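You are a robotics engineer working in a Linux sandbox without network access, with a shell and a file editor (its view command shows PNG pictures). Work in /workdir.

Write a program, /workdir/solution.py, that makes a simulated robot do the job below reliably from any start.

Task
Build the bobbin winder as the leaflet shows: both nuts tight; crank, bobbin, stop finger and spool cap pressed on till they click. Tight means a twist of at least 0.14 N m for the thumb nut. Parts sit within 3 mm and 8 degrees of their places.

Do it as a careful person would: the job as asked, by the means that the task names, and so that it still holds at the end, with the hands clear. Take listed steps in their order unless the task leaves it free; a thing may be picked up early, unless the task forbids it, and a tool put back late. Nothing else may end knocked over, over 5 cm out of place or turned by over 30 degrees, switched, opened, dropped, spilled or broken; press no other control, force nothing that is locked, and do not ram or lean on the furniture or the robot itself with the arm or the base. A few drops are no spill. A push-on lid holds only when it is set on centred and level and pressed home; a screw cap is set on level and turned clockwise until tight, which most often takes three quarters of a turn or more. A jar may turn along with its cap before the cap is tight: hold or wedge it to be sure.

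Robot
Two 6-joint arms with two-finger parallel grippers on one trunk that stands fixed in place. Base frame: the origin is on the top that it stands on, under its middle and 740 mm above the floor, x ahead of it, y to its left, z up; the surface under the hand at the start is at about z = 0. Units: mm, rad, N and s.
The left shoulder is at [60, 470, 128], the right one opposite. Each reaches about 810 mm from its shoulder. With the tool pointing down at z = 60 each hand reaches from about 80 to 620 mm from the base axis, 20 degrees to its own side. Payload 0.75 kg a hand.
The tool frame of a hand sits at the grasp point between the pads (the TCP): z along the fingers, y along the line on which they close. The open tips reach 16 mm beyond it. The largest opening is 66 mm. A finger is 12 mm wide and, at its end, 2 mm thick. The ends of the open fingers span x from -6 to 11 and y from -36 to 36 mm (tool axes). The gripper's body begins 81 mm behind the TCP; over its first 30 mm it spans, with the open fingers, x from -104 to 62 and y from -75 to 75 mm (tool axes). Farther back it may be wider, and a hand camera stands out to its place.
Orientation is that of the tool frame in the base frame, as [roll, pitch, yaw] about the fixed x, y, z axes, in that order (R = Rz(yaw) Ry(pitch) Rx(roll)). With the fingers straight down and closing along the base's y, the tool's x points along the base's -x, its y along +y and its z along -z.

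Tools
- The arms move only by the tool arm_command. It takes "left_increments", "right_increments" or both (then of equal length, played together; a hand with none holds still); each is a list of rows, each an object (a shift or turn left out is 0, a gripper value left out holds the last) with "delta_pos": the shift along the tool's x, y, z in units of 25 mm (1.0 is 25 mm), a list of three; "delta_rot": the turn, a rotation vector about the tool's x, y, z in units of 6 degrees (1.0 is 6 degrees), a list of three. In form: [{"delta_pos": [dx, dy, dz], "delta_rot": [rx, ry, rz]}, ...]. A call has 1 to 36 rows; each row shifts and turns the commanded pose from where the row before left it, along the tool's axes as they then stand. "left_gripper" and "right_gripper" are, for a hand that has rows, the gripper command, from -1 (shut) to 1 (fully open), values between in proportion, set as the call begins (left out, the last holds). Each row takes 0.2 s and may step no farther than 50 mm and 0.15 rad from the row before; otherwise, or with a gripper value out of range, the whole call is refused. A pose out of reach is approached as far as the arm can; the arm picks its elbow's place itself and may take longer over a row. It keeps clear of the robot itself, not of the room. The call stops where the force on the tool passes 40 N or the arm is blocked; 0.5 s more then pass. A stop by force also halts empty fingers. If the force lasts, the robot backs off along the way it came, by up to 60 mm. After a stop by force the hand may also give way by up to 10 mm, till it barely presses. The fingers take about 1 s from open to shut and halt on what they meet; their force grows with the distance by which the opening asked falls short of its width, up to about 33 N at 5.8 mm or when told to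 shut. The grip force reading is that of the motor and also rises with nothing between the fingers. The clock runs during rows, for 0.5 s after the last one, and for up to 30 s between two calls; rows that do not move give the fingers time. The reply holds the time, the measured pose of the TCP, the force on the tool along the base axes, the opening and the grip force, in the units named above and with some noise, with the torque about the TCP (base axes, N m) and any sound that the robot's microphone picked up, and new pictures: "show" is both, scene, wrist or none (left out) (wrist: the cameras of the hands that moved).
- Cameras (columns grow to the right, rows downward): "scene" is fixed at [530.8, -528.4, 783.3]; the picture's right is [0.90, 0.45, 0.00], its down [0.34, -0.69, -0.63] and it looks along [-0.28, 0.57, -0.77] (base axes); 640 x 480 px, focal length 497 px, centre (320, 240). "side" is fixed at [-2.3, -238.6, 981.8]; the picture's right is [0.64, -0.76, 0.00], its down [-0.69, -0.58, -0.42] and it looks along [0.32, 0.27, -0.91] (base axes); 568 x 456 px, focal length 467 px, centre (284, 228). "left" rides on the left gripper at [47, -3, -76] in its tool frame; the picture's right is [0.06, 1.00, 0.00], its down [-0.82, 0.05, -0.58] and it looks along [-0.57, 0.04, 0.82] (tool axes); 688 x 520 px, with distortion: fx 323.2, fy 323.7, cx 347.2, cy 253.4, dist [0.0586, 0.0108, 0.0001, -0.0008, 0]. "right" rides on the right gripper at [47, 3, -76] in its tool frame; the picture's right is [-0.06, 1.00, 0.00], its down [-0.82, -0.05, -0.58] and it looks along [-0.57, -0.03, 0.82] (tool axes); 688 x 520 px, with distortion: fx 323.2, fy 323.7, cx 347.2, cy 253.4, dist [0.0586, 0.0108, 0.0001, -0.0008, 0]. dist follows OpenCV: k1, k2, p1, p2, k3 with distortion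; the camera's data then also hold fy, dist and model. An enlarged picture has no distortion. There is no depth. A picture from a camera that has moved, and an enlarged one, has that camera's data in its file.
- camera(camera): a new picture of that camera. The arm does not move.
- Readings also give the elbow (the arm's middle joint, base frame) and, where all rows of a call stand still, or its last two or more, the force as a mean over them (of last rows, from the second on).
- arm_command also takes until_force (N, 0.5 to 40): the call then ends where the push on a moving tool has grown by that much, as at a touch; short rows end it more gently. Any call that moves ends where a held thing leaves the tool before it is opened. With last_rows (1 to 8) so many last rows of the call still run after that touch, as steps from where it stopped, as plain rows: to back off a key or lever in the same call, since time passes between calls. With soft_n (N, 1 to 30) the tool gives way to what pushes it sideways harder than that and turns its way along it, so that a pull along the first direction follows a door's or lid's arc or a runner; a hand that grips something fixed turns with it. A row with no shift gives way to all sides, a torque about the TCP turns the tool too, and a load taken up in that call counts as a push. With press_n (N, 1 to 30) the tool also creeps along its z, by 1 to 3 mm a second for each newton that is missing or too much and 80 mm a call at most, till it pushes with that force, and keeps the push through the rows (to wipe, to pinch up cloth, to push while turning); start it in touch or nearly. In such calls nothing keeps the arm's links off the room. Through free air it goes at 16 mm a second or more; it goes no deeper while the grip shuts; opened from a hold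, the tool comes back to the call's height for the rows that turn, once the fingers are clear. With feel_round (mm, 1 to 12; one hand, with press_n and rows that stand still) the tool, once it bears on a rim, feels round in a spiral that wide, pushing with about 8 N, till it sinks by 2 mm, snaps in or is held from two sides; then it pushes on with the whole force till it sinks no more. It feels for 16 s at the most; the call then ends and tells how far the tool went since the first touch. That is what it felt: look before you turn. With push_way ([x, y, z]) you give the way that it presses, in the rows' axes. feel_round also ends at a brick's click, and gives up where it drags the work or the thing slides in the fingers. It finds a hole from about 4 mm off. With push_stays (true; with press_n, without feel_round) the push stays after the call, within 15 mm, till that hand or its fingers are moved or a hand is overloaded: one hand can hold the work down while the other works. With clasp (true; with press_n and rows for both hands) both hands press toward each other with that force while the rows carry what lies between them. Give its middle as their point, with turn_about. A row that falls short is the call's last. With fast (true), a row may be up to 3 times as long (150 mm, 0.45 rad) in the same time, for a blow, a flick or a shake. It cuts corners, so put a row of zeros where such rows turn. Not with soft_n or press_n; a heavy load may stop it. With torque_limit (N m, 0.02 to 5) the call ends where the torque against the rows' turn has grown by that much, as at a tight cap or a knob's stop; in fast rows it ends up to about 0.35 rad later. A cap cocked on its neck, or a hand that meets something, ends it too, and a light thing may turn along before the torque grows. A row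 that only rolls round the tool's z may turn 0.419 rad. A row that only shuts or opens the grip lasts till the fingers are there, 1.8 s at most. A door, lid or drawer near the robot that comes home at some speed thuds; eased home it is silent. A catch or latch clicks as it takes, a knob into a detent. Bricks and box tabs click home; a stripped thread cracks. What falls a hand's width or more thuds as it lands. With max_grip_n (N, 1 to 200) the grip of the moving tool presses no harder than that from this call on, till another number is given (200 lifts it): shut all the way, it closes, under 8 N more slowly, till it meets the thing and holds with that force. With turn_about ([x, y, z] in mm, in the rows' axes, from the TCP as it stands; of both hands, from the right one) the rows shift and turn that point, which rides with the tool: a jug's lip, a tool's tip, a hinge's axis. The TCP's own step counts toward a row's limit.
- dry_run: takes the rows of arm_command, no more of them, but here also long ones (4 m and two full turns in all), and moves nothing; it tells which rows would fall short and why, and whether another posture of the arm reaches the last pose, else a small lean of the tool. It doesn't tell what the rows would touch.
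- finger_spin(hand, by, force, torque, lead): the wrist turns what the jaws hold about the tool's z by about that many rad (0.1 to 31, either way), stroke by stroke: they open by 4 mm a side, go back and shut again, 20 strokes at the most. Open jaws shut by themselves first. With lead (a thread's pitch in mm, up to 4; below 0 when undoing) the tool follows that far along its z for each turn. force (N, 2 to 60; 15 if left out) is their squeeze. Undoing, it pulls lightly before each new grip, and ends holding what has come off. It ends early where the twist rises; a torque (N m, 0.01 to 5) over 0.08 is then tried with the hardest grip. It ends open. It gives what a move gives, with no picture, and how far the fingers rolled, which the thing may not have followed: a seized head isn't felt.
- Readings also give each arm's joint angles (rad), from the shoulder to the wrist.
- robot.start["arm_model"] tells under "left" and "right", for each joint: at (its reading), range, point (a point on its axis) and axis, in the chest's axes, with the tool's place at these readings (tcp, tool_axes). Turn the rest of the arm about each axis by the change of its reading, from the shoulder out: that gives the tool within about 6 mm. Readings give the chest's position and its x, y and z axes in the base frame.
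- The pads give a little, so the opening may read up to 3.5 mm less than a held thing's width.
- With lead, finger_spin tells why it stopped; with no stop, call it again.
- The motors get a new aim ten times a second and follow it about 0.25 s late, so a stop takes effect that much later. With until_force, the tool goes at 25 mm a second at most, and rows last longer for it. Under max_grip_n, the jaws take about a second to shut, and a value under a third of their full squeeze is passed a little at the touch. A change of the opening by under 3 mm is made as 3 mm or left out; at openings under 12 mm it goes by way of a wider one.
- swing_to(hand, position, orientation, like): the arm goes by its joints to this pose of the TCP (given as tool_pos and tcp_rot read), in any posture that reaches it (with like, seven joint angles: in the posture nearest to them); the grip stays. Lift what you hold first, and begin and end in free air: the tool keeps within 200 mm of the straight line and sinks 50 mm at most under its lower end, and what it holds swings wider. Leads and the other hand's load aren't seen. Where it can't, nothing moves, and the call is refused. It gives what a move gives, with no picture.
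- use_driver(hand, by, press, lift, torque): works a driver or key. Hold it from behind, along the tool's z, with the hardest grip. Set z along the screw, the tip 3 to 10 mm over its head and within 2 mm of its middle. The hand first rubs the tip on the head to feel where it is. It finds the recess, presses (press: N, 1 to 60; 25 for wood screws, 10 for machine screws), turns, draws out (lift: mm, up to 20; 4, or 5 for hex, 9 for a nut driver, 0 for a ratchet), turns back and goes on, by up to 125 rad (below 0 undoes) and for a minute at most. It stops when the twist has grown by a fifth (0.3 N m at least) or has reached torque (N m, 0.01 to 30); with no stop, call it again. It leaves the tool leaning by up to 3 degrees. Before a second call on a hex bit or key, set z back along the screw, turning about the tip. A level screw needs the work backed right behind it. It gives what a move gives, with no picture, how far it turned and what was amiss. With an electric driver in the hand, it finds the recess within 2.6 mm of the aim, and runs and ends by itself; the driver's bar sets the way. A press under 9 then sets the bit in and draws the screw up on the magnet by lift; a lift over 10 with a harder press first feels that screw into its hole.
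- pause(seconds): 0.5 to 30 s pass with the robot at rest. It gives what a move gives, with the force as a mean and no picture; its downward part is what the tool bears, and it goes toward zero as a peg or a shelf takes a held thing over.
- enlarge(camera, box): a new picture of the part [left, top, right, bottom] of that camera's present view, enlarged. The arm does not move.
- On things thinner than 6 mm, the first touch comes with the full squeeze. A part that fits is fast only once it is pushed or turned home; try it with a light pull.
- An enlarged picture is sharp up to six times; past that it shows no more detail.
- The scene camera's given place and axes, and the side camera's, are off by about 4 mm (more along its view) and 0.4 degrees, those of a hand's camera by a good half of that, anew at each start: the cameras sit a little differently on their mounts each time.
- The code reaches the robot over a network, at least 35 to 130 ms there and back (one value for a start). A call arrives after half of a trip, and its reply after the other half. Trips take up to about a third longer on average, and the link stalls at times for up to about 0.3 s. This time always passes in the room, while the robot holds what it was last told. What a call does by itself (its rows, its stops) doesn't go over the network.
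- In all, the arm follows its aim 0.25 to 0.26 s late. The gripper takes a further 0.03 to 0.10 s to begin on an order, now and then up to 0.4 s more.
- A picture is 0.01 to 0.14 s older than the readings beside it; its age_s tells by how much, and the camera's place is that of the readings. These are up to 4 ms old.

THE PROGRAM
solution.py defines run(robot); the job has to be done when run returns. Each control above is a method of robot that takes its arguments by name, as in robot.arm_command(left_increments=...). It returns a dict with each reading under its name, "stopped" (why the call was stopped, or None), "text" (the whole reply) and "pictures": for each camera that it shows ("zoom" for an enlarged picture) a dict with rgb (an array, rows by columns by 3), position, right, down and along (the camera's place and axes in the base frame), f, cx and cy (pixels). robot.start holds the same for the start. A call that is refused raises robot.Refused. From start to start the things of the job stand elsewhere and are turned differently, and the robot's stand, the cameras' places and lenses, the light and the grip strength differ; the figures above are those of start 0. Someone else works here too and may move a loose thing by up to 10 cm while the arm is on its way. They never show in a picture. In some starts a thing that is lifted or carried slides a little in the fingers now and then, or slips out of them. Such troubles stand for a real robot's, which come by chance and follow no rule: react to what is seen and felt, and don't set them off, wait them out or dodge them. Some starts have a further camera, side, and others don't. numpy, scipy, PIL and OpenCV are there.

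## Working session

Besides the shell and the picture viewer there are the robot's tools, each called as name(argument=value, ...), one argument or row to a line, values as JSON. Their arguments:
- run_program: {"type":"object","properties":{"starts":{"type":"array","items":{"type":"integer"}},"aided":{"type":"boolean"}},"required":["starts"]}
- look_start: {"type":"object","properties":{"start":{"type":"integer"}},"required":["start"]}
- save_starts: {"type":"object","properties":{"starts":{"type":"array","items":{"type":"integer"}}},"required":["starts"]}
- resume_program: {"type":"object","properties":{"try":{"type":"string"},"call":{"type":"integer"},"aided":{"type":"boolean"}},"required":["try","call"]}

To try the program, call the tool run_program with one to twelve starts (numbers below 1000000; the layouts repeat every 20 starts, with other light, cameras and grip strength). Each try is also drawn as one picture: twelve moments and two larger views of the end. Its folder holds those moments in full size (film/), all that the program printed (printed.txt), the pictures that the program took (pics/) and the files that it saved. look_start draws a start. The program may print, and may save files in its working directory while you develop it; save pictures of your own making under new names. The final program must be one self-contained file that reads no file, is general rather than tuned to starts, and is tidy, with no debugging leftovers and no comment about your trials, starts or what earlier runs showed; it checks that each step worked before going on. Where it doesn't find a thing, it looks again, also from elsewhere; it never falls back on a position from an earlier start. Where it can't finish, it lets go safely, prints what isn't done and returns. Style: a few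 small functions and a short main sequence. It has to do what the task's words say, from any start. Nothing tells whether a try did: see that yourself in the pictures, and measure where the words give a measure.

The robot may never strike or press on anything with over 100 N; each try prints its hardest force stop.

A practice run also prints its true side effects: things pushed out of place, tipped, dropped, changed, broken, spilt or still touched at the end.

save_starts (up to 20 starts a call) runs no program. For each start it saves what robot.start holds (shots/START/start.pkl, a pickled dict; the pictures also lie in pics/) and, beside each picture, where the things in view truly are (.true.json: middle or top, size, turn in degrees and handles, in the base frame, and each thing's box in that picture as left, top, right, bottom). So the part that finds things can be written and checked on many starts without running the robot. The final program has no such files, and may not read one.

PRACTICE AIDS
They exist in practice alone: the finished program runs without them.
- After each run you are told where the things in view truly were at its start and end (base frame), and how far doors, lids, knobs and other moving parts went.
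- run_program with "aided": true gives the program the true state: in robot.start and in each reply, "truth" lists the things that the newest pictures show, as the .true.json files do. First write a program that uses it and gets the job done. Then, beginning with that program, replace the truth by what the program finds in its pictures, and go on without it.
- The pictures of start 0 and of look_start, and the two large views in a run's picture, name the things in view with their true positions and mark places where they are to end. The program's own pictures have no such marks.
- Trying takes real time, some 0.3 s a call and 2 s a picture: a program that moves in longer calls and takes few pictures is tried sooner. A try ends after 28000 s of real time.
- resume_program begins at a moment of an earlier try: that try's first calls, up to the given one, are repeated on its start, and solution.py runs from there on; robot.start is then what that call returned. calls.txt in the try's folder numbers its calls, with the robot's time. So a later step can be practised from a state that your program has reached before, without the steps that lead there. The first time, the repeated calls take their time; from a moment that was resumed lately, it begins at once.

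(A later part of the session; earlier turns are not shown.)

```bash
cd /workdir; cat src/40_parts.py src/50_arm.py
```

```text
# ------------------------------------------------------------------ the kit, in the base's frame

PLAIN, RED, YELLOW, BLUE, DARK = 1, 2, 4, 8, 16
ROW = -14.0
STUDS, WIND = (-90.0, 52.0), 2.7
TIGHT = 0.18, 0.22  # N m: a nut has to take the first twist twice, or the second once
WHEEL_Y, IDLER_Y, SPINDLE_Y = -45.0, -1.5, 23.9
POST, SOCKET, BOSS = (22.0, 23.9), (32.0, 62.1), (18.0, 95.1)


def peg(y, collar, collar_top, radius, top):
    return Solid([(collar, 16), (collar, collar_top), (radius, collar_top), (radius, top - 1.5),
                  (radius - 1, top)], ROW, y)


BASE = [Solid([(12.3, 0), (14.3, 2), (14.3, 13.9), (12.2, 16)], 0, 0, 37.6, 110.6),
        *(peg(y, 7, 34.4, 3, 53) for y in STUDS),
        peg(WHEEL_Y, 5.7, 18, 3, 34), peg(IDLER_Y, 5.7, 18, 3, 43), peg(SPINDLE_Y, 4.7, 18, 2, 32),
        Solid([(5, 16), (5, 50), (2.5, 50), (2.5, 57), (1.5, 58)], *POST),
        block(*SOCKET, 7.3, 7.3, 16, 30), block(*SOCKET, 3.45, 3.45, 29.99, 30),
        Solid([(11, 16), (11, 30), (3.25, 30)], *BOSS)]


class Part:
    """A part of the kit. Its frame is at the foot of its hole. It ends at seat, and first meets
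    its mate at the height entry. The fingers pinch it at that height, where it is that wide,
    with one of the yaws (any, if it is round). T is where it lies, if that is known; arm is the
    arm that works on it, and held its pose in that hand since it was taken up."""

    def __init__(self, name, shape, paints, seat, entry, pinch, width, yaws=(), force=200, clicks=False):
        self.name, self.shape, self.paints = name, shape, paints
        self.seat, self.entry, self.pinch, self.width = upright(*seat), entry, pinch, width
        self.yaws, self.force, self.clicks = yaws, force, clicks
        self.points, self.lead = cloud(shape), entry - seat[2]
        self.top = seat[2] + self.points[:, 2].max()
        self.stands_alone = shape not in (GUIDE, PIN, FELT, PLATE)
        self.T = self.last = self.rest = self.arm = self.hold = self.held = None
        self.free, self.fitted, self.moves, self.setbacks = False, False, 0, 0

    def place(self, T):
        self.T = T

    def lose(self, near):
        self.T, self.last = None, near

    @property
    def face(self):
        """The opening and the height with which the fingertips bear on its top."""
        (_, before), (radius, z) = self.shape[0].profile[-2:]
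        return (0, self.top - self.seat[2, 3]) if z > before else (2 * radius + 3, before)

    @property
    def lying(self):
        return tilt_of(self.T) > 0.8


class Rest:
    """A stand for parts, each at a distance x from its middle and a height z."""

    paints = PLAIN | RED | YELLOW | DARK

    def __init__(self, name, shape, *loads):
        self.name, self.shape, self.loads, self.T = name, shape, loads, None
        for part, _, _ in loads:
            part.rest = self

    def laden(self):
        return self.shape + [solid for part, x, z in self.loads if part.rest
                             for solid in shifted(part.shape, x, z)]

    def place(self, T):
        self.T = T
        for part, x, z in self.loads:
            if part.rest:
                part.T = T if T is None else T @ pose((x, 0, z))


def turned(*profile):
    return [Solid(profile)]


def holes(z, *places):
    return [Solid([(radius, z - 0.01), (radius, z)], x) for x, radius in places]


ALONG, ACROSS = (0, np.pi), (np.pi / 2, -np.pi / 2)
WHEEL = turned((27, 0), (27, 11.4), (26.5, 11.9), (7, 11.9), (7, 39), (6, 40), (4, 40), (4, 47), (3, 48))
WHEEL += holes(11.95, (0, 21), (0, 23))
HUB = turned((14.6, 0.1), (14.6, 1.6), (14.1, 2.1), (11, 2.1), (11, 12.5), (10, 14), (3.28, 14))
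TYRE = turned((15.9, 0.2), (15.9, 8.4), (15.3, 9), (12, 9), (11, 8))
SPINDLE = turned((9.05, 0.1), (9.05, 13.8), (4, 13.8), (4, 31.5), (3.5, 32), (2.87, 32), (2.87, 43.8), (1.7, 45))
PLATE = [block(0, 0, 85, 13.9, 0, 8), *holes(8, (71, 3.8), (26, 7.8), (-17.5, 3.8), (-42.9, 4.8), (-71, 3.8))]
NUT = turned((6.8, 0.7), (6.8, 4.8), (10.95, 4.8), (10.95, 12.4), (10.35, 13), (3.3, 13))
BOBBIN = turned((10.35, 0.2), (10.35, 1.8), (9.25, 2.6), (9.25, 9.2), (10.35, 10), (10.35, 11.5), (9.85, 12),
                (4.1, 12), (2.85, 10.8))
CRANK = [*turned((8.97, 0.5), (8.97, 11.5), (4.26, 11.5)), block(24, 0, 16, 4.6, 0.8, 6.6),
         Solid([(4, 6.6), (7.1, 12.5), (7.1, 25.5), (4.4, 29)], 33.1)]
STOP = [*turned((7, 0.3), (7, 10.5), (6.5, 11), (2.73, 11)), block(15, 0, 8.7, 2.86, 0.4, 8.6)]
GUIDE = [block(0, 0, 3.04, 3.04, 0, 35.5), block(0, 0, 1.6, 6, 35.5, 48)._replace(rough=True)]
PIN = turned((3, 0.5), (3, 81), (2, 82))
FELT = turned((17, 0), (17, 4), (3.6, 4))
SPOOL = turned((15, 0), (15, 2), (14, 2), (14, 50), (15, 50), (15, 52), (4.3, 52), (3.4, 51))
CAP = turned((16, 0.4), (16, 2.5), (9.6, 2.5), (9.6, 11.5), (9.1, 12), (3.25, 12))
PIN_REST = [block(0, 0, 75.3, 22, 0, 8), block(0, 0, 7.7, 7.7, 8, 22), Solid([(9, 8), (9, 22)], 52.3),
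            Solid([(7, 8), (7, 18), (2.55, 18), (2.55, 26.5)], -52.3)]
PLATE_REST = [block(x, 0, 6, 25, 0, 12) for x in (-55, 55)]


def kit():
    """The parts in the order of the leaflet."""
    right = -np.pi / 2
    return [Part("drive wheel", WHEEL, RED | PLAIN | YELLOW, (ROW, WHEEL_Y, 18), 34, 27, 14),
            Part("idler hub", HUB, YELLOW, (ROW, IDLER_Y, 18), 43, 10, 22),
            Part("rubber tyre", TYRE, DARK | PLAIN, (ROW, IDLER_Y, 20.6), 32, 7.5, 32, force=4),
            Part("spindle", SPINDLE, PLAIN, (ROW, SPINDLE_Y, 18), 32, 8, 18),
            Part("bridge plate", PLATE, PLAIN, (ROW, -19, 34.4, right), 58, 4, 28, ALONG),
            *(Part("thumb nut", NUT, YELLOW, (ROW, y, 42.4), 53, 10, 22) for y in STUDS),
            Part("bobbin", BOBBIN, PLAIN | DARK, (ROW, SPINDLE_Y, 50), 63, 5.5, 21, clicks=True),
            Part("crank", CRANK, DARK | PLAIN | RED | YELLOW, (ROW, WHEEL_Y, 58, right), 66, 7, 18, ALONG, clicks=True),
            Part("stop finger", STOP, BLUE, (*POST, 50, np.pi), 58, 7, 14, ALONG, clicks=True),
            Part("thread guide", GUIDE, YELLOW | PLAIN, (*SOCKET, 16, right), 30, 27, 6, ACROSS),
            Part("spool pin", PIN, PLAIN, (*BOSS, 16), 30, 55, 6),
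            Part("felt pad", FELT, RED, (*BOSS, 30), 98, 2, 34, force=4),
            Part("thread spool", SPOOL, BLUE | PLAIN | DARK, (*BOSS, 34), 98, 41, 30),
            Part("spool cap", CAP, YELLOW, (*BOSS, 87), 98, 10, 19.2, clicks=True)]

# ------------------------------------------------------------------ the arms

JOINTS = [0, 1, 3, 4, 5, 6]
STIFFNESS = np.array([43, 265, 227, 10, 37, 10])  # of the joints, in proportion
DOWN = np.diag([-1.0, 1.0, -1.0])
TIP = np.array([2.7, 0.0, 16.2])
# A finger's corners with the hand shut: near and far at the tip, far and near at the root, and
# outside at the tip.
FINGER = np.array([(7.4, 0, 16.3), (-2, -0.1, 16.1), (-18.3, 4.6, -29), (15.6, 19.1, -21.9),
                   (7.9, 3.1, 15.1)])


class Trouble(Exception):
    """A step did not work, and may be tried again."""


class Failure(Exception):
    """The job cannot be finished."""


def hand_at(tip, yaw, lean=0.0, roll=0.0):
    """The hand's pose with its fingertips at a point. At yaw 0 its camera looks along x; a
    positive lean points the fingers back, a positive roll to the left."""
    turn = Rotation.from_euler("ZXY", (yaw, roll, lean)).as_matrix()
    return pose(tip, turn @ DOWN) @ pose(-TIP)


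def fingers(width):
    return [(FINGER + (0, width / 2, 0)) * (1, side, 1) for side in (1, -1)]


class Arm:
    """One arm. q holds its true joint angles, aim the angles that the robot was last told, and
    root the step from where the robot reckons the arm to stand to where it does."""

    def __init__(self, robot, side):
        start, model = robot.start, robot.start["arm_model"][side]
        chest = pose(start["chest position"], np.transpose(start["chest axes"]))
        self.robot, self.side, self.sign = robot, side, 1 if side == "left" else -1
        self.zero, self.limits = np.array(model["at"])[JOINTS], np.array(model["range"])[JOINTS]
        self.points = apply(chest, model["point"])[JOINTS]
        self.axes = unit(np.array(model["axis"])[JOINTS] @ chest[:3, :3].T)
        tool_axes = Rotation.from_matrix(np.transpose(model["tool_axes"])).as_matrix()
        self.tool = chest @ pose(model["tcp"], tool_axes)
        self.shoulder, self.spin = self.points[1], np.sign(self.axes[5] @ self.tool[:3, 2])
        self.offsets, self.trim, self.read = np.zeros(6), np.zeros((2, 6)), self.zero
        self.root, self.clicked = np.eye(4), False
        self.note(start)
        self.aim = self.read
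        view = View(start["pictures"][side])
        self.given_mount = inv(self.hand) @ view.T
        self.mount = self.find_mount(view)

    def chain(self, q):
        """The hand's pose at these angles, and its step for each joint's turn."""
        T, points, axes = self.root, [], []
        for point, axis, angle in zip(self.points, self.axes, q - self.zero):
            points.append(apply(T, point))
            axes.append(T[:3, :3] @ axis)
            turn = cv2.Rodrigues(axis * angle)[0]
            T = T @ pose(point - turn @ point, turn)
        T = T @ self.tool
        return T, np.c_[np.cross(axes, T[:3, 3] - points), axes].T

    def solve(self, T, q):
        """The angles near q that bring the hand to T, or as near as they can."""
        lever = np.array([1, 1, 1, 200, 200, 200])
        for _ in range(25):
            now, slope = self.chain(q)
            miss, slope = gap(T, now) * lever, slope * lever[:, None]
            if np.abs(miss).max() < 0.01:
                break
            step = np.linalg.solve(slope.T @ slope + 4 * np.eye(6), slope.T @ miss)
            q = q + step * min(1, 0.4 / np.abs(step).max())
        return q

    def posture(self, T):
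        """The elbow-up angles for a pose, or None where it is out of easy reach."""
        was, out = self.tool[:2, 3] - self.shoulder[:2], apply(T, (0, 0, -200))[:2] - self.shoulder[:2]
        swing = wrap(np.arctan2(out[1], out[0]) - np.arctan2(was[1], was[0])) * self.axes[0, 2]
        q = np.array([wrap(self.zero[0] + swing), 0.2, 1.3, 0, 1.6, 0])
        q[5] = wrap(yaw_of(T) - yaw_of(self.chain(q)[0])) * self.axes[5, 2]
        q = self.solve(T, q)
        q[5] = wrap(q[5])
        free = np.minimum(q - self.limits[:, 0], self.limits[:, 1] - q).min() > 0.1
        easy = q[1] > -0.6 and q[2] > 0.3 and q[4] > 0.3 and abs(q[3]) < 1.5
        return q if free and easy and norm(gap(T, self.chain(q)[0])) < 0.1 else None

    @property
    def q(self):
        return self.read + self.offsets

    @property
    def hand(self):
        return self.chain(self.q)[0]

    @property
    def tips(self):
        return apply(self.hand, TIP)

    @property
    def parked(self):
        return self.hand[1, 3] * self.sign > 350 and self.hand[2, 3] > 150

    def note(self, reply):
        """Takes in the readings of a reply."""
        self.reply, self.width = reply, reply[f"{self.side}_width"]
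        self.force = np.array(reply[f"{self.side}_ft_force"])
        self.twist = reply[f"{self.side}_ft_torque"][2]
        self.clicked |= any(sound in reply.get("text", "") for sound in ("snap", "click"))
        turn = Rotation.from_euler("xyz", reply[f"{self.side}_tcp_rot"]).as_matrix()
        self.read = self.solve(self.root @ pose(reply[f"{self.side}_tool_pos"], turn),
                               np.array(reply[f"{self.side}_joint angles"])[JOINTS])
        if reply.get("stopped"):
            self.aim = self.read

    def sync(self):
        """Tells the robot afresh, in free air, where the hand is to be."""
        aim = self.read - self.lag(self.q, 0)
        T = inv(self.root) @ self.chain(aim)[0]
        self.note(self.robot.swing_to(
            hand=self.side, position=T[:3, 3].tolist(), like=np.insert(aim, 2, 0).tolist(),
            orientation=Rotation.from_matrix(T[:3, :3]).as_euler("xyz").tolist()))
        self.aim = aim

    def lag(self, q, way):
        """How far friction and weight keep each joint from its aim as it moves up or down."""
        reach = norm(apply(self.chain(q)[0], (0, 0, -100))[:2] - self.shoulder[:2])
        rising, falling = self.trim + 1e-3 * np.array([[-3, 2, -2, -3.5, -3, -3.5],
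                                                       [3, 0.08 * reach, 12, 3.5, 4, 3.5]])
        return (rising + falling) / 2 + way * (rising - falling) / 2

    def follow(self, path, free=True, **options):
        """Drives the joints along a path, each led by its lag. Long free moves teach the lag."""
        aims, last, way, run = [], self.q, np.zeros(6), np.zeros(6)
        for q in path:
            step = np.where(np.abs(q - last) > 1e-3, q - last, 0)
            run = np.where(step * way < 0, 0, run) + np.abs(step)
            way, last = np.where(step, np.sign(step), way), last + step
            for to in [q] if aims else [self.q, q]:
                aims.append(np.where(way, to - self.offsets - self.lag(to, way), self.aim))
        self.send(aims, **options)
        if free:
            miss = np.clip(self.q - path[-1], -0.01, 0.01) * (run > 0.015)
            self.trim += miss * (0.25 + 0.15 * np.array([way, -way]))

    def rest(self, **options):
        """Eases the shoulder and the elbow, so that the hand stays where it is."""
        eased = self.read - self.lag(self.q, 0)
        self.send([np.r_[self.aim[0], eased[1:3], self.aim[3:]]], **options)

    def hover(self, T, point, height, tolerance):
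        """Comes to rest at a height from which the shoulder alone brings a point of the hand to
        its place at T. The joints stick and slip, so each is run up anew till it stops right."""
        q = self.solve(T, self.q)
        arc = np.eye(6)[1] / self.chain(q)[1][2, 1]
        self.follow([q + arc * (height + above) for above in (8, 8, 5, 2, 0)])
        self.rest()
        runs, tried = np.array([0.011, 0, 0, 0, 0.024, 0.014]), np.zeros(6, bool)
        for _ in range(12):
            hand, slope = self.chain(self.q)
            slope[:3] += np.cross(slope[3:].T, hand[:3, :3] @ point).T
            slope = slope[[0, 1, 2, 5]] * [[1], [1], [1], [50]] * [1, 1, 0, 0, 1, 1]
            miss = np.r_[apply(T, point) - apply(hand, point), 50 * gap(T, hand)[5]]
            step = np.linalg.solve(slope.T @ slope + np.diag([400, 400, 1, 1, 900, 100]), slope.T @ miss)
            step *= min(1, 0.03 / max(np.abs(step).max(), 1e-9))
            off = (norm(slope * step, axis=0) > tolerance) & (runs > 0)
            VERBOSE and log('      hover z %.1f' % (hand[2, 3] - T[2, 3]), (norm(slope, axis=0) * step)[[0, 4, 5]])  #dev
            if not off.any():
                return
            aim = np.where(tried, self.aim + 0.6 * step, self.read + step - self.lag(self.q, 1))
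            aim, tried = np.where(off, aim, self.aim), tried | off
            self.send([aim - share * runs * off for share in (1, 1, 0.5, 0.2, 0)])

    def sink(self, z, slack=0.8, firmest=5):
        """Lowers the hand by the shoulder alone to a height, and tells whether it got there.
        Where something holds it up, its aim goes at most firmest mm beyond it."""
        arc = np.eye(6)[1] / self.chain(self.q)[1][2, 1]
        beyond = 0
        while self.hand[2, 3] > z + slack and beyond < firmest:
            was = self.hand[2, 3]
            step = min(was - z + beyond, firmest + 3 - 1.5 * min(beyond, 2))
            start = np.where(arc, self.read - self.lag(self.q, 1), self.aim)
            self.send([start - arc * step * share for share in (0.2, 0.5, 0.8, 1, 1)])
            beyond = max(step - (was - self.hand[2, 3]), beyond + 0.5 * (was - self.hand[2, 3] < 0.5))
            VERBOSE and log('      sink left %.1f beyond %.1f' % (self.hand[2, 3] - z, beyond), self.force)  #dev
        return self.hand[2, 3] <= z + slack

    def press(self, force):
        """Pushes straight down, ever harder, till it hears a click or pushes with that force."""
        slope = self.chain(self.q)[1]
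        rise = slope[2] + np.cross(slope[3:].T, self.tips - self.hand[:3, 3])[:, 2]
        way = rise / STIFFNESS / (rise @ (rise / STIFFNESS))
        for _ in range(10):
            step = np.clip((force - self.force[2]) / 3.5, 1.5, 9)
            self.send([self.aim - way * step * share for share in (0.3, 0.6, 1, 1, 1)], may_stop=True)
            log('      press z %.1f' % apply(self.hand, TIP)[2], self.force, (self.read - self.aim) * 1e3, self.width)  #dev
            if self.clicked or self.reply["stopped"] or self.force[2] > force:
                return

    def send(self, aims, may_stop=False, **options):
        """Sends the aims as rows, in as many calls as they need."""
        rows, last = [], self.chain(self.aim)[0]
        for T in (self.chain(aim)[0] for aim in aims):
            step = gap(T, last)
            count = int(max(norm(step[:3]) / 48, norm(step[3:]) / 0.145)) + 1
            for _ in range(count):
                local = step.reshape(2, 3) @ last[:3, :3] / count
                rows.append({"delta_pos": (local[0] / 25).tolist(),
                             "delta_rot": (local[1] / np.radians(6)).tolist()})
                last = nudged(last, step / count)
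        self.aim = aims[-1]
        for first in range(0, len(rows), 36):
            self.note(self.robot.arm_command(
                **{f"{self.side}_increments": rows[first:first + 36]}, **options))
            VERBOSE and JL.append((self.side, self.aim, self.read, self.force, self.reply[self.side + '_ft_torque'], self.reply['stopped'], len(rows) - first, self.chain(self.read)[1]))  #dev
            if self.reply["stopped"] and not may_stop:
                raise Trouble(self.reply["stopped"])

    def line(self, q, T, pace=30):
        """Angles that take the hand from q straight to T."""
        start, end = self.chain(q)[0], self.posture(T)
        if end is None:
            raise Trouble("out of reach")
        count = int(max(norm(T[:3, 3] - start[:3, 3]) / pace, np.abs(end - q).max() / 0.12)) + 1
        path = [q]
        for share in np.arange(1, count + 1) / count:
            turn = self.chain(q + share * (end - q))[0][:3, :3]
            path.append(self.solve(pose(start[:3, 3] + share * (T - start)[:3, 3], turn), path[-1]))
        return path[1:]

    def go(self, *poses, pace=30, **options):
        path = [self.q]
        for T in poses:
            path += self.line(path[-1], T, pace)
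        self.follow(path[1:], **options)

    def rise(self, height, pace=6):
        """Lifts the hand straight up, as far as the arm allows."""
        path = [self.q]
        for share in np.linspace(0, 1, int(abs(height) / pace) + 2)[1:]:
            q = self.solve(lifted(self.hand, share * height), path[-1])
            path.append(q if q[1] > -0.9 and q[2] > 0.15 else path[-1])
        self.follow(path[1:], free=False)

    def grip(self, width, force=200):
        self.send([self.aim], max_grip_n=force, **{f"{self.side}_gripper": width / 33 - 1})

    @property
    def wrist(self):
        """How far the wrist is turned clockwise, as the hand sees it."""
        return self.spin * self.q[5]

    def roll(self, angle, pace=0.4, **options):
        """Turns the wrist alone, and tells whether it was stopped."""
        count = int(abs(angle) / pace) + 1
        rows = [{"delta_rot": [0, 0, angle / count / np.radians(6)]}] * count
        self.aim = self.aim + np.eye(6)[5] * self.spin * angle
        self.note(self.robot.arm_command(**{f"{self.side}_increments": rows}, **options))
        return bool(self.reply["stopped"])

    def find_mount(self, view):
        """The camera's true pose in the hand, from where it sees the fingers."""
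        view.T = self.given_mount
        rows = np.vstack([segment(corners[a], corners[b], 1.5)[1:-1]
                          for corners in fingers(self.width) for a, b in ((0, 1), (1, 2), (4, 3))])
        fit = fit_edges([view], lambda _, T: moved(T, rows), np.eye(4), leeway(4, 0.2),
                        (4, 3, 2, 1, 0.5, 0.3), view.eye)
        return inv(fit.T) @ view.T

    def view(self, picture):
        """A picture of this hand's camera, blind where the fingers are."""
        view, blind = View(picture), np.zeros(picture["rgb"].shape[:2], np.uint8)
        self.read = self.solve(self.root @ view.T @ inv(self.given_mount), self.read)
        view.T = self.mount
        for (near, far, far_root, root, outer), side in zip(fingers(self.width), (60, -60)):
            corners = [far, near, outer, root, root + (1, side, 0), far_root + (0, side, -25),
                       1.45 * far_root - 0.45 * far]
            rim = np.linspace(corners, np.roll(corners, -1, 0), 6, axis=1).reshape(-1, 3)
            cv2.fillPoly(blind, [view.pixels(rim).round().astype(np.int32)], 1)
        view.blind = cv2.dilate(blind, np.ones((int(view.f[0] / 130) * 2 + 3,) * 2)) > 0
        view.T = self.hand @ self.mount
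        return view

    def look(self):
        self.rest(show="wrist")
        return self.view(self.reply["pictures"][self.side])

    def zoom(self, view, points):
        """An enlarged picture of the part of a wide view that holds these points."""
        pixels = np.clip(view.pixels(points), 0, view.size)
        low, high = pixels.min(0), pixels.max(0)
        size = view.size * np.clip(((high - low + 24) / view.size).max(), 1 / 6, 0.9)
        corner = np.clip((low + high - size) / 2, 0, view.size - size)
        box = np.r_[corner, corner + size].astype(int).tolist()
        return self.view(self.robot.enlarge(camera=self.side, box=box)["pictures"]["zoom"])

    def viewpoint(self, target, distance, *turn):
        """The pose from which the camera has a point in the clear upper part of its picture."""
        T = hand_at((0, 0, 0), *turn)
        return pose(target - apply(T @ self.mount, distance * unit(np.array([0, -0.45, 1])))) @ T
```

```bash
cd /workdir; cat src/55_bench.py src/60_calib.py src/70_plan.py
```

```text
# ------------------------------------------------------------------ keeping clear of things

FIXTURES = [Solid([(51, 0), (51, 48), (47, 48), (47, 65), (34, 65), (34, 85)]), block(0, 0, 21, 21, 0, 105),
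            *(Solid([(20, 0), (20, z + 20)], 24 - 0.3 * z) for z in range(100, 520, 20)),
            *(Solid([(108, 0), (108, 22), (72, 22), (72, 90), (45, 90), (45, 500)], 60, y)
              for y in (470, -470))]
LEAFLET = [block(89 + z / 4, 0, 89 - z / 4, 212, 0, z + 14) for z in range(0, 266, 14)]
# Layers of the gripper's body: back, front, half width, place along the tool, points across.
BODY = [(42, 68, 14, -64, 4), (-28, 40, 75, -78, 12), (-28, 40, 75, -108, 3), (-110, -28, 26, -95, 10),
        (-110, 38, 26, -138, 3), (-38, 38, 38, -180, 2), (-38, 38, 38, -230, 2)]
CELL, GRID_FROM, GRID_SIZE = 2, np.array([-300, -800]), (600, 800)


def hand_cloud(width):
    """Points on the fingers and on the underside of the gripper's body."""
    z = np.r_[16:-22:-3, -22:-81:-8]
    far, near, inner, outer = (np.interp(-z, (-16, 22, 48), ends) for ends in
                               ((-2, -16, -30), (8, 16, 33), (0, 4, 5), (3, 19, 26)))
    finger = np.vstack([np.c_[x, y + width / 2, z] for x in np.linspace(far, near, 4) for y in (inner, outer)])
    body = [(x, y, z) for back, front, half, z, count in BODY
            for x in np.linspace(back, front, count) for y in np.linspace(-half, half, 2 * count)]
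    return np.vstack([finger, finger * (1, -1, 1), body])


class Relief:
    """How high things stand on the table, each widened by a margin."""

    def __init__(self, things, margin):
        patches = []
        for shape, T in things:
            for solid in shape:
                for span in zip(solid.profile, solid.profile[1:]):
                    points = apply(T, cloud([solid._replace(profile=span)], 4 + 30 * (solid.hx > 30)))
                    cells = ((points[:, 1::-1] - GRID_FROM[::-1]) / CELL).round().astype(np.int32)
                    patches.append((points[:, 2].max(), cv2.convexHull(cells)))
        grid = np.zeros(GRID_SIZE, np.float32)
        for top, hull in sorted(patches, key=lambda patch: patch[0]):
            cv2.fillConvexPoly(grid, hull, float(top))
        size = 2 * int(margin / CELL) + 1
        self.grid = cv2.dilate(grid, cv2.getStructuringElement(cv2.MORPH_ELLIPSE, (size, size)))

    def depth(self, points):
        """How far the points would have to rise to be clear."""
        cells = np.clip(((points[:, :2] - GRID_FROM) / CELL).round(), 0, np.subtract(GRID_SIZE, 1))
        return (self.grid[tuple(cells.astype(int).T)] - points[:, 2]).max()


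def within_reach(arm, T):
    """T, shifted toward or away from the shoulder where the arm could not get there."""
    wrist = apply(T, (0, 0, -200)) - arm.shoulder
    out = norm(wrist[:2])
    limits = min(0.95 * wrist[2], 260), np.sqrt(max(598 ** 2 - wrist[2] ** 2, 0))
    return pose(np.r_[wrist[:2] * (np.clip(out, *limits) / out - 1), 0]) @ T


def route(arm, stops, relief, points, headroom):
    """Poses along straight lines through the stops, raised over what stands in the way."""
    path = [arm.q]
    for T in stops:
        path += arm.line(path[-1], T, 12)
    poses = [arm.chain(q)[0] for q in path]
    level = np.array([T[2, 3] for T in poses])
    need = level + [max(relief.depth(apply(T, points)) + headroom, 0) for T in poses]
    need = np.where(need > level, need, 0)
    need = np.maximum(level, np.maximum(need, np.maximum(np.r_[need[1:], 0], np.r_[0, need[:-1]])))
    need = np.minimum(np.maximum.accumulate(need), np.maximum.accumulate(need[::-1])[::-1])
    return path, [pose((0, 0, rise)) @ T for T, rise in zip(poses, need - level)], need.max()


def best_route(arm, T, things, points):
    """The lowest route to T, straight or by the middle of the arm's side, with all the margin it can have."""
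    vias = [pose((250, 230 * arm.sign, 76), turn[:3, :3]) for turn in (arm.hand, T)]
    vias = [via for via in vias if arm.posture(via) is not None]
    for margin in (12, 6, 0):
        relief = Relief(things, margin)
        ways = [route(arm, [T], relief, points, 14)]
        if ways[0][2] > max(T[2, 3], arm.hand[2, 3], 190) + 10:
            ways += [route(arm, [via, T], relief, points, 14) for via in vias]
        seeds, poses, top = min(ways, key=lambda way: way[2])
        if top < max(T[2, 3] + 50, arm.hand[2, 3] + 50, 300):
            return seeds, poses
    raise Trouble("no way there")


def travel(arm, T, things, load=np.zeros((0, 3)), **options):
    """Takes the hand to T, over or round the things. load holds points in the hand's frame."""
    seeds, poses = best_route(arm, T, things, np.vstack([hand_cloud(arm.width), load]))
    poses = [arm.hand] + [within_reach(arm, raised) for raised in poses] + [T]
    seeds = [seeds[0]] + seeds + [seeds[-1]]
    steps = [gap(b, a) for a, b in zip(poses, poses[1:])]
    clock = np.r_[0, np.cumsum([max(norm(s[:3]) / 25, norm(s[3:]) / 0.12, 1e-6) for s in steps])]
    path = []
    for tick in np.linspace(0, clock[-1], int(clock[-1]) + 2)[1:]:
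        k = min(np.searchsorted(clock, tick), len(steps)) - 1
        share = (tick - clock[k]) / (clock[k + 1] - clock[k])
        path.append(arm.solve(nudged(poses[k], share * steps[k]), seeds[k]))
    arm.follow(path, **options)

# ------------------------------------------------------------------ learning the arms' errors

# Of the six joints' readings, and of the place and tilt of the arm's foot.
LIKELY_ERRORS = np.array([0.025, 0.012, 0.015, 0.06, 0.035, 0.04, 5, 3, 0.7, 0.003, 0.003])


def tints(view):
    """The picture's colours as shares of the table's colour."""
    rgb = cv2.GaussianBlur(view.rgb, (0, 0), 0.8)
    some = rgb[::4, ::4][~view.blind[::4, ::4]]
    light = some.sum(1)
    return rgb / np.median(some[light > 0.75 * np.percentile(light, 70)], axis=0)


def spot_base(view):
    """A first pose of the base from its green patch, or None."""
    r, g, b = np.moveaxis(tints(view), -1, 0)
    green = ((g > 1.2 * r + 0.01) & (g > 0.92 * b) & (g < 0.8) & ~view.blind).astype(np.uint8)
    patches = [view.on_level(c[:, 0], 14)[:, :2].astype(np.float32)
               for c in cv2.findContours(green, cv2.RETR_EXTERNAL, cv2.CHAIN_APPROX_NONE)[0]]
    patches = [p for p in patches if 60 < p[:, 0].mean() < 460 and abs(p[:, 1].mean()) < 300]
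    patch = max(patches, key=cv2.contourArea, default=None)
    if patch is None or cv2.contourArea(patch) < 4000:
        return None
    centre, size, angle = cv2.minAreaRect(patch)
    return upright(*centre, 0, (np.radians(angle) + np.pi / 2 * (size[0] < size[1])) % np.pi - np.pi / 2)


def fit_base(view, guesses, scales):
    """The best fit of the bare base to a view whose camera may be far off."""
    fits = []
    for T in guesses:
        T = fit_edges([view], lambda v, T: v.edges(BASE[:1], T, 2), T, leeway(10, 4), scales, view.eye).T
        fits.append(fit_edges([view], lambda v, T: v.edges(BASE, T, 1), T, leeway(5, 2),
                              (2, 1.5, 1, 0.5, 0.3), view.eye))
    return max(fits, key=lambda fit: fit.share)


def reconcile(arms, sights, base):
    """Sets the arms' errors so that all sights agree on one base, and gives its pose."""
    def placed(p):
        for arm, errors in zip(arms, p[3:].reshape(2, -1) * LIKELY_ERRORS):
            arm.offsets = errors[:6]
            arm.root = nudged(np.eye(4), np.r_[errors[6:], 0], arm.shoulder)
        return upright(p[0], p[1], 0, p[2])

    def misses(p):
        T = placed(p)
        return np.concatenate([p[3:]] + [weight @ gap(arm.chain(read + arm.offsets)[0] @ arm.mount, T @ seen)
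                                         for arm, read, seen, weight in sights])

    start = np.r_[base[:2, 3], yaw_of(base), np.zeros(2 * len(LIKELY_ERRORS))]
    return placed(least_squares(misses, start, x_scale="jac", loss="soft_l1", f_scale=2).x)


def sight_of(arm, view, fit):
    """What a view of the base tells about the arm. The view is then in the base's frame."""
    view.T, spread = inv(fit.T) @ view.T, fit.spread + leeway(0.5, 0.1) ** 2
    SIGHTS.append((arm.side, arm.read, view.T, fit.spread, fit.share, arm.mount))  #dev
    return arm, arm.read, view.T, np.linalg.cholesky(np.linalg.inv(spread)).T


def find_leaflet(views):
    """The pose of the leaflet behind the base, and how well its border matches there."""
    corners = np.array([(133, -210, 266), (0, -210, 0), (0, 210, 0), (133, 210, 266)], float)
    border = np.vstack([segment(a, b, 6) for a, b in zip(corners, corners[1:])])

    def edges(view, T):
        rows = moved(T, border)
        return rows[view.sees(rows[:, :3])]

    guesses = [upright(x, y, 0, yaw) for x in (230, 260, 290) for y in range(-90, 91, 30)
               for yaw in np.linspace(-0.1, 0.1, 11)]
    return best_match(views, edges, guesses, 15, 3)


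UNKNOWN = [(FIXTURES + [block(250, 0, 400, 700, 0, 95)], np.eye(4))]


def park(arm, things=UNKNOWN):
    arm.sync()
    travel(arm, hand_at((300, 380 * arm.sign, 170), 0), things)


def first_sight(arm):
    """Looks for the base from high above till its whole shape fits."""
    spots = [(250, 0), (150, 0), (350, 0), (250, 120 * arm.sign)] * 3
    target, yaw = spots.pop(0), 0.0
    for _ in range(10):
        arm.go(arm.viewpoint(np.r_[target, 16], 340, yaw, 0.1, -0.4 * arm.sign))
        view = arm.look()
        guess = spot_base(view)
        if guess is not None:
            fit = fit_base(view, [guess, guess @ upright(0, 0, 0, np.pi)], (6, 4, 3))
            if fit.share > 0.68:
                return view, fit
        if guess is None or norm(guess[:2, 3] - target) < 15:
            target = spots.pop(0)
        else:
            target, yaw = guess[:2, 3], yaw_of(guess)
    raise Failure("the base was not found")


def calibrate(arms):
    """Finds the base and the leaflet, and by looking from several postures the arms' errors."""
    sights, leaflets = [], []
    for arm in arms:
        view, fit = first_sight(arm)
        sights.append(sight_of(arm, view, fit))
        views, base = [view], reconcile(arms, sights, fit.T)
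        for distance, yaw, lean, roll in ((210, 0, -0.1, 0.1), (230, 0.9, -0.45, 0), (290, 1.6, -0.55, 0),
                                          (220, 1.2, 0, 0), (220, -0.5, -0.1, 0.3), (200, 0.2, 0.1, 0)):
            T = arm.viewpoint(apply(base, (0, 0, 16)), distance, -yaw * arm.sign, lean, -roll * arm.sign)
            if arm.posture(T) is not None:
                arm.go(T)
                view = arm.look()
                fit = fit_base(view, [base], (4, 3))
                if fit.share > 0.68:
                    sights.append(sight_of(arm, view, fit))
                    views.append(view)
                    base = reconcile(arms, sights, base)
        leaflets.append(find_leaflet(views))
        park(arm)
    return base, base @ max(leaflets, key=lambda found: found[1])[0]

# ------------------------------------------------------------------ choosing arm, grasp and goal

# The grasp is the hand's pose in the part's frame. The goal is the part's pose: in the base's
# frame if it is the seat, else at a free place on the table.
Plan = namedtuple("Plan", "arm grasp goal seated")
Hold = namedtuple("Hold", "point width yaws")
ALL_WAYS = np.arange(24) * np.pi / 12


def opening(width):
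    return width + 11


def holds(part):
    """The ways in which the fingers can pinch a part as it now lies, the best first."""
    if part.lying:
        return [Hold((33.1, 0, 19), 14.2, ACROSS)]
    usual = Hold((0, 0, part.pinch), part.width, part.yaws or ALL_WAYS)
    return [usual, Hold((8.35, 0, part.pinch), 30.7, ACROSS)] if part.shape is STOP else [usual]


def grasps(part, leans):
    """Grasps that lean so far from the part's axis."""
    deeper = pose((1.0 * (part.shape is NUT), 0, 5 - 2 * part.lying))
    return [hand_at(part.hold.point, yaw, lean) @ deeper for lean in leans for yaw in part.hold.yaws]


def cheapest(options):
    """The pair of cost and option with the least cost; the option is None if none is possible."""
    cost, option = min(options, key=lambda pair: pair[0], default=(np.inf, None))
    return cost, option if cost < np.inf else None


class Room:
    """Tells how easily an arm can have its hand at a pose on a part. After setbacks it judges
    with some caprice, so that other ways get their turn."""

    def __init__(self, bench, part):
        self.reliefs = [Relief(bench.things(part), margin) for margin in (0, 4, 10)]
        self.points = hand_cloud(opening(part.hold.width))
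        self.caprice, self.dice = min(0.6 * part.setbacks, 2.4), np.random.default_rng(part.setbacks)

    def cost(self, arm, T, rise=45):
        depths = [relief.depth(apply(T, self.points)) - 2 for relief in self.reliefs]
        q = arm.posture(T) if depths[0] < 0 else None
        if q is None or arm.posture(lifted(T, rise)) is None:
            return np.inf
        awkward = 0.1 * abs(q[5]) + abs(q[3]) + 3 * max(0.8 - q[2], 0) + 3 * max(-0.4 - q[1], 0)
        return awkward + 3 * (depths[1] > 0) + 0.7 * (depths[2] > 0) + self.caprice * self.dice.random()

    def takes(self, arm, T, grasps):
        return [(self.cost(arm, T @ grasp), grasp) for grasp in grasps]

    def puts(self, arm, grasp, goals, rise=45):
        return [(self.cost(arm, goal @ grasp, rise), goal) for goal in goals]


def direct_plan(bench, part, room):
    """The best way to take a standing part straight to its seat, and its cost."""
    best = np.inf, None
    seats = [bench.base @ part.seat @ upright(0, 0, 0, yaw) for yaw in ([0] if part.yaws else ALL_WAYS)]
    for lean in [0] if part.shape is NUT else [0, -0.15, 0.15, -0.3, 0.3]:
        for arm in bench.arms if best[0] > 8 * abs(lean) + 0.5 else []:
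            takes = room.takes(arm, part.T, grasps(part, [lean]))
            for cost, grasp in takes if part.yaws else [cheapest(takes)]:
                more, goal = cheapest(room.puts(arm, grasp, seats, part.lead + 30) if cost < np.inf else [])
                if goal is not None:
                    plan = Plan(arm, grasp, inv(bench.base) @ goal, True)
                    best = cheapest([best, (cost + more + 8 * abs(lean), plan)])
    return best


def free_places(bench, part, arm):
    """Clear places on the table in easy reach of this arm and of the one nearest to the part's seat."""
    seat = (bench.base @ part.seat)[:3, 3]
    shoulder = min((other.shoulder for other in bench.arms), key=lambda point: norm(point - seat))
    relief = Relief(bench.things(part), norm(part.points[:, :2], axis=1).max() + 20)
    places = [np.array([x, y, 0.0]) for x in range(60, 440, 20) for y in range(-400, 401, 20)]
    places = [p for p in places if relief.depth(p[None]) <= 0
              and all(260 < norm((p - point)[:2]) < 550 for point in (shoulder, arm.shoulder))]
    return sorted(places, key=lambda p: norm(p - part.T[:3, 3]) + norm(p - seat) + 0.7 * norm(p - shoulder))


def standing_plan(bench, part, arm, grasp, room, raising=None):
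    """A way to stand the part on a free place, or to lay it there ready for one of the raising grasps."""
    attitude = np.eye(4) if raising is None else pose(-part.T[:3, 3] * (1, 1, 0)) @ part.T
    for place in free_places(bench, part, arm)[:150:3]:
        goals = [pose(place, yaw * UP) @ attitude for yaw in ALL_WAYS[::2]]
        if raising is not None:
            goals = [goal for goal in goals if cheapest(room.takes(arm, goal, raising))[0] < 1]
        cost, goal = cheapest(room.puts(arm, grasp, goals))
        if cost < 2.5:
            return Plan(arm, grasp, goal, False)
    return None


def staged_plan(bench, part, room):
    """A way to stand the part on a better place, or else to lay it down ready for that."""
    raising = grasps(part, (-0.75, 0.75))
    groups = [raising, grasps(part, (-1.57, 1.57)), grasps(part, (-1.25, 1.25, -1.9, 1.9))]
    if not part.lying:
        groups = [grasps(part, {-lean, lean}) for lean in (0, 0.08, 0.15, 0.3, 0.45, 0.6, 0.75)]
    for tight, group, arm in ((t, g, a) for t in (2.5, 6) for g in groups for a in bench.arms):
        cost, grasp = cheapest(room.takes(arm, part.T, group))
        stands = not part.lying or group is raising
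        plan = cost < tight and standing_plan(bench, part, arm, grasp, room, None if stands else raising)
        if plan:
            return plan
    return None


def choose_plan(bench, part):
    for rank, hold in enumerate(holds(part)):
        part.hold = hold
        room = Room(bench, part)
        cost, plan = (np.inf, None) if rank or part.lying else direct_plan(bench, part, room)
        if cost > 4 and part.stands_alone and not (plan and part.moves):
            plan = staged_plan(bench, part, room) or plan
        if plan:
            return plan
    raise Failure(f"the {part.name} is out of reach")
```

```bash
cd /workdir; cat src/75_find.py
```

```text
# ------------------------------------------------------------------ finding the parts

Suspect = namedtuple("Suspect", "thing shape attitude")
TABLE = np.stack(np.meshgrid(np.arange(-70, 580, CELL), np.arange(-600, 600, CELL), 0.0), -1)[:, :, 0]
# Fingertips, yaw and lean of the left hand for views that cover its half of the table.
SURVEY = [((300, 510, 220), 0), ((260, 210, 260), 0.8), ((100, 110, 260), 0), ((260, 110, 260), 1.57),
          ((260, 160, 260), 0)]


def attitudes(part):
    """The ways in which a part may rest on the table."""
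    if part.shape is CRANK:
        return [pose((0, 0, 9.5), Rotation.from_euler("xy", (roll, 0.08)).as_matrix())
                for roll in (1.54, -1.54)] + [np.eye(4)]
    return [np.eye(4)]


def suspects(bench):
    """All that is still to be found, in each attitude."""
    found = [Suspect(rest, rest.laden(), np.eye(4)) for rest in bench.rests
             if rest.T is None and any(part.rest for part, _, _ in rest.loads)]
    lost = {id(part.shape): part for part in bench.parts[::-1]
            if part.T is None and not part.rest and not part.fitted}
    return found + [Suspect(part, part.shape, T) for part in lost.values() for T in attitudes(part)]


def hidden_table(view, things, margin):
    """The cells of the table that these things hide from the camera."""
    mask = np.zeros(TABLE.shape[:2], np.uint8)
    for shape, T in things:
        for solid in shape:
            sight = apply(T, cloud([solid], 12)) - view.eye
            flat = view.eye[:2] + sight[:, :2] * view.eye[2] / np.maximum(-sight[:, 2:], 40)
            cells = ((flat - TABLE[0, 0, :2]) / CELL).round().astype(np.int32)
            cv2.fillConvexPoly(mask, cv2.convexHull(cells), 1)
    return cv2.dilate(mask, np.ones((2 * int(margin / CELL) + 1,) * 2)) > 0


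def patches(view, things):
    """The outlines on the table of what the picture shows besides the known things."""
    shade = cv2.GaussianBlur(np.log(view.rgb + 25), (0, 0), 1.2)
    slope = np.hypot(cv2.Sobel(shade, -1, 1, 0), cv2.Sobel(shade, -1, 0, 1)).max(2) / 8
    near = norm(TABLE - view.eye, axis=2) < min(1.6 * view.eye[2], 500)
    busy = (view.sample(slope, view.pixels(TABLE)) > 0.03) & view.sees(TABLE) & near
    busy = (busy & ~hidden_table(view, things, 7)).astype(np.uint8)
    busy = cv2.morphologyEx(busy, cv2.MORPH_CLOSE, np.ones((3, 3)))
    outlines = cv2.findContours(busy, cv2.RETR_EXTERNAL, cv2.CHAIN_APPROX_NONE)[0]
    outlines = [TABLE[line[:, 0, 1], line[:, 0, 0], :2].astype(np.float32) for line in outlines]
    outlines = [line for line in outlines if min(cv2.minAreaRect(line)[1]) > 9]
    return sorted(outlines, key=len, reverse=True)


def paints(view):
    """The paint that each pixel shows."""
    r, g, b = np.moveaxis(np.log(tints(view) + 0.03), -1, 0)
    return np.select([r - g > 0.4, b - r > 0.4, g - b > 0.2, g < -1.1, g > 0.1],
                     [RED, BLUE, YELLOW, DARK, PLAIN | YELLOW], PLAIN)


def silhouette(view, shape, T):
    mask = np.zeros(view.blind.shape, np.uint8)
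    for solid in shape:
        for span in zip(solid.profile, solid.profile[1:]):
            pixels = view.pixels(apply(T, cloud([solid._replace(profile=span)], 4)))
            cv2.fillConvexPoly(mask, cv2.convexHull(pixels.round().astype(np.int32)), 1)
    return mask


def blemish(view, painted, suspect, T):
    """How much speaks against a suspect at T: strange paint on it, its paint round it, or
    that the picture does not show it whole."""
    inside = silhouette(view, suspect.shape, T)
    rim = cv2.dilate(inside, np.ones((7, 7))) > cv2.dilate(inside, np.ones((3, 3)))
    own = suspect.thing.paints
    strange = ((painted & own == 0) & (inside > 0)).sum() / max(inside.sum(), 1)
    spilt = ((painted & own > 0) & (painted & PLAIN == 0) & rim).sum() / max(rim.sum(), 1)
    hidden = 1 - view.sees(apply(T, cloud(suspect.shape))).mean()
    allowed = 0.02 if own & PLAIN else 0.2
    return 2 * max(strange - allowed, 0) + max(spilt - 0.1, 0) + 2 * max(hidden - 0.05, 0)


def match(view, patch, suspect):
    """The suspect's likeliest pose in a patch, and how well its edges match there."""
    points = apply(suspect.attitude, cloud(suspect.shape))
    middle, radius = cv2.minEnclosingCircle(points[:, :2].astype(np.float32))
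    centre, extent = cv2.minEnclosingCircle(patch)
    if not 0.55 * radius < extent < radius + 70:
        return suspect.attitude, 0
    centre = view.on_level(view.pixels(np.r_[centre, 0]), points[:, 2].mean())[0]
    reach = abs(extent - radius) + 8
    turns = any(solid.x or solid.hx for solid in suspect.shape) or abs(suspect.attitude[2, 2]) < 0.99
    step = max(reach / (12 if turns else 25), radius / 30, 1)
    yaws = np.linspace(0, 2 * np.pi, int(2.5 * radius / step) if turns else 1, False)
    start = pose((-middle[0], -middle[1], 0)) @ suspect.attitude

    def edges(view, T):
        return view.edges(suspect.shape, T, max(radius / 25, 0.7))

    T = best_match([view], edges, [upright(*centre[:2], 0, yaw) @ start for yaw in yaws], reach, step)[0]
    pivot, found = apply(T @ inv(start), (0, 0, 0)), []
    for turn in [0, np.pi] if radius > 60 else [0]:
        guess = best_match([view], edges, [nudged(T, np.r_[0, 0, 0, 0, 0, turn], pivot)], step, step / 2)[0]
        fit = fit_edges([view], edges, guess, leeway((3, 3, 1.5), (0.5, 0.5, 5 * turns)),
                        (step, step / 2, 0.5, 0.3), pivot)
        found.append(best_match([view], edges, [fit.T], 0, 0.5))
    return max(found, key=lambda pair: pair[1])


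def identify(bench, wide, painted, view, patch):
    """Tells which missing thing a patch shows, if any, and notes its place."""
    taken, best = Relief(bench.things(), 0), (0.5, None, None)
    for suspect in suspects(bench):
        T, score = match(view, patch, suspect)
        if score > best[0] and taken.depth(apply(T, cloud(suspect.shape)).mean(0)[None]) < 0:
            log('    suspect', suspect.thing.name, '%.2f %.2f' % (score, blemish(wide, painted, suspect, T)), T[:3, 3]) if VERBOSE else 0  #dev
            best = max(best, (score - blemish(wide, painted, suspect, T), suspect.thing, T), key=lambda found: found[0])
    if best[1]:
        best[1].place(best[2])
        log('  found', best[1].name, '%.2f' % best[0], best[2][:3, 3], 'tilt %.0f' % (tilt_of(best[2]) * 57.3))  #dev


def search(bench, arm):
    """Looks for the missing things among what the hand's camera shows."""
    wide, tried = arm.look(), []
    rec('survey', arm.side, wide, bench.base)  #dev
    painted = paints(wide)
    while suspects(bench) and len(tried) < 20:
        fresh = [patch for patch in patches(wide, bench.things())
                 if all(norm(patch.mean(0) - place) > 6 for place in tried)]
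        if not fresh:
            return
        tried.append(fresh[0].mean(0))
        corners = (fresh[0][:, None] + 12 * np.array(CORNERS)).reshape(-1, 2)
        view = arm.zoom(wide, np.c_[corners, np.zeros(len(corners))])
        rec('patch', arm.side, view, None, patch=fresh[0])  #dev
        identify(bench, wide, painted, view, fresh[0])


def make_way(bench, arm):
    """Gets the other arm out of this one's way, and this one's fingers clear of things."""
    for other in bench.arms:
        if other is not arm and not other.parked:
            park(other, bench.things())
    points = apply(arm.hand, np.vstack([hand_cloud(width) for width in (0, 22, 44, 66)]))
    depth = Relief(bench.things(), 4).depth(points)
    if depth > -4:
        arm.rise(depth + 8, 10)
    arm.sync()


def look_from(bench, arm, poses):
    """Searches from one pose after the other for as long as something is missing."""
    things = bench.things() + UNKNOWN
    relief, points = Relief(things, 12), hand_cloud(66)
    for T in poses:
        if suspects(bench) and arm.posture(T) is not None and relief.depth(apply(T, points)) < -10:
            make_way(bench, arm)
            if arm.width < 60:
                arm.grip(66)
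            travel(arm, T, things)
            search(bench, arm)


def survey(bench, turn=0.0):
    """Searches the whole table."""
    for arm in bench.arms:
        look_from(bench, arm, [hand_at((x, y * arm.sign, z - 80 * abs(turn)), (yaw + turn) * arm.sign, 0.5)
                               for (x, y, z), yaw in SURVEY])


def find(bench, part):
    """Makes sure that the part's place is known: searches where it was last, then all over."""
    if part.T is None and part.last is not None:
        spot = part.last * (1, 1, 0)
        arm = min(bench.arms, key=lambda arm: norm(arm.shoulder - spot))
        ways = [[arm.viewpoint(spot, 270, yaw * arm.sign, lean) for lean in (0.4, 0.1, -0.2, -0.5, 0.7)]
                for yaw in (0, -1.57, 1.57, -0.8, 0.8, -2.4)]
        ways = [[T for T in way if arm.posture(T) is not None][:1] for way in ways]
        look_from(bench, arm, sum(ways, [])[:4])
    for turn in (0, 0.6, -0.6):
        if part.T is None:
            survey(bench, turn)
    if part.T is None:
        raise Failure(f"the {part.name} was not found")
```

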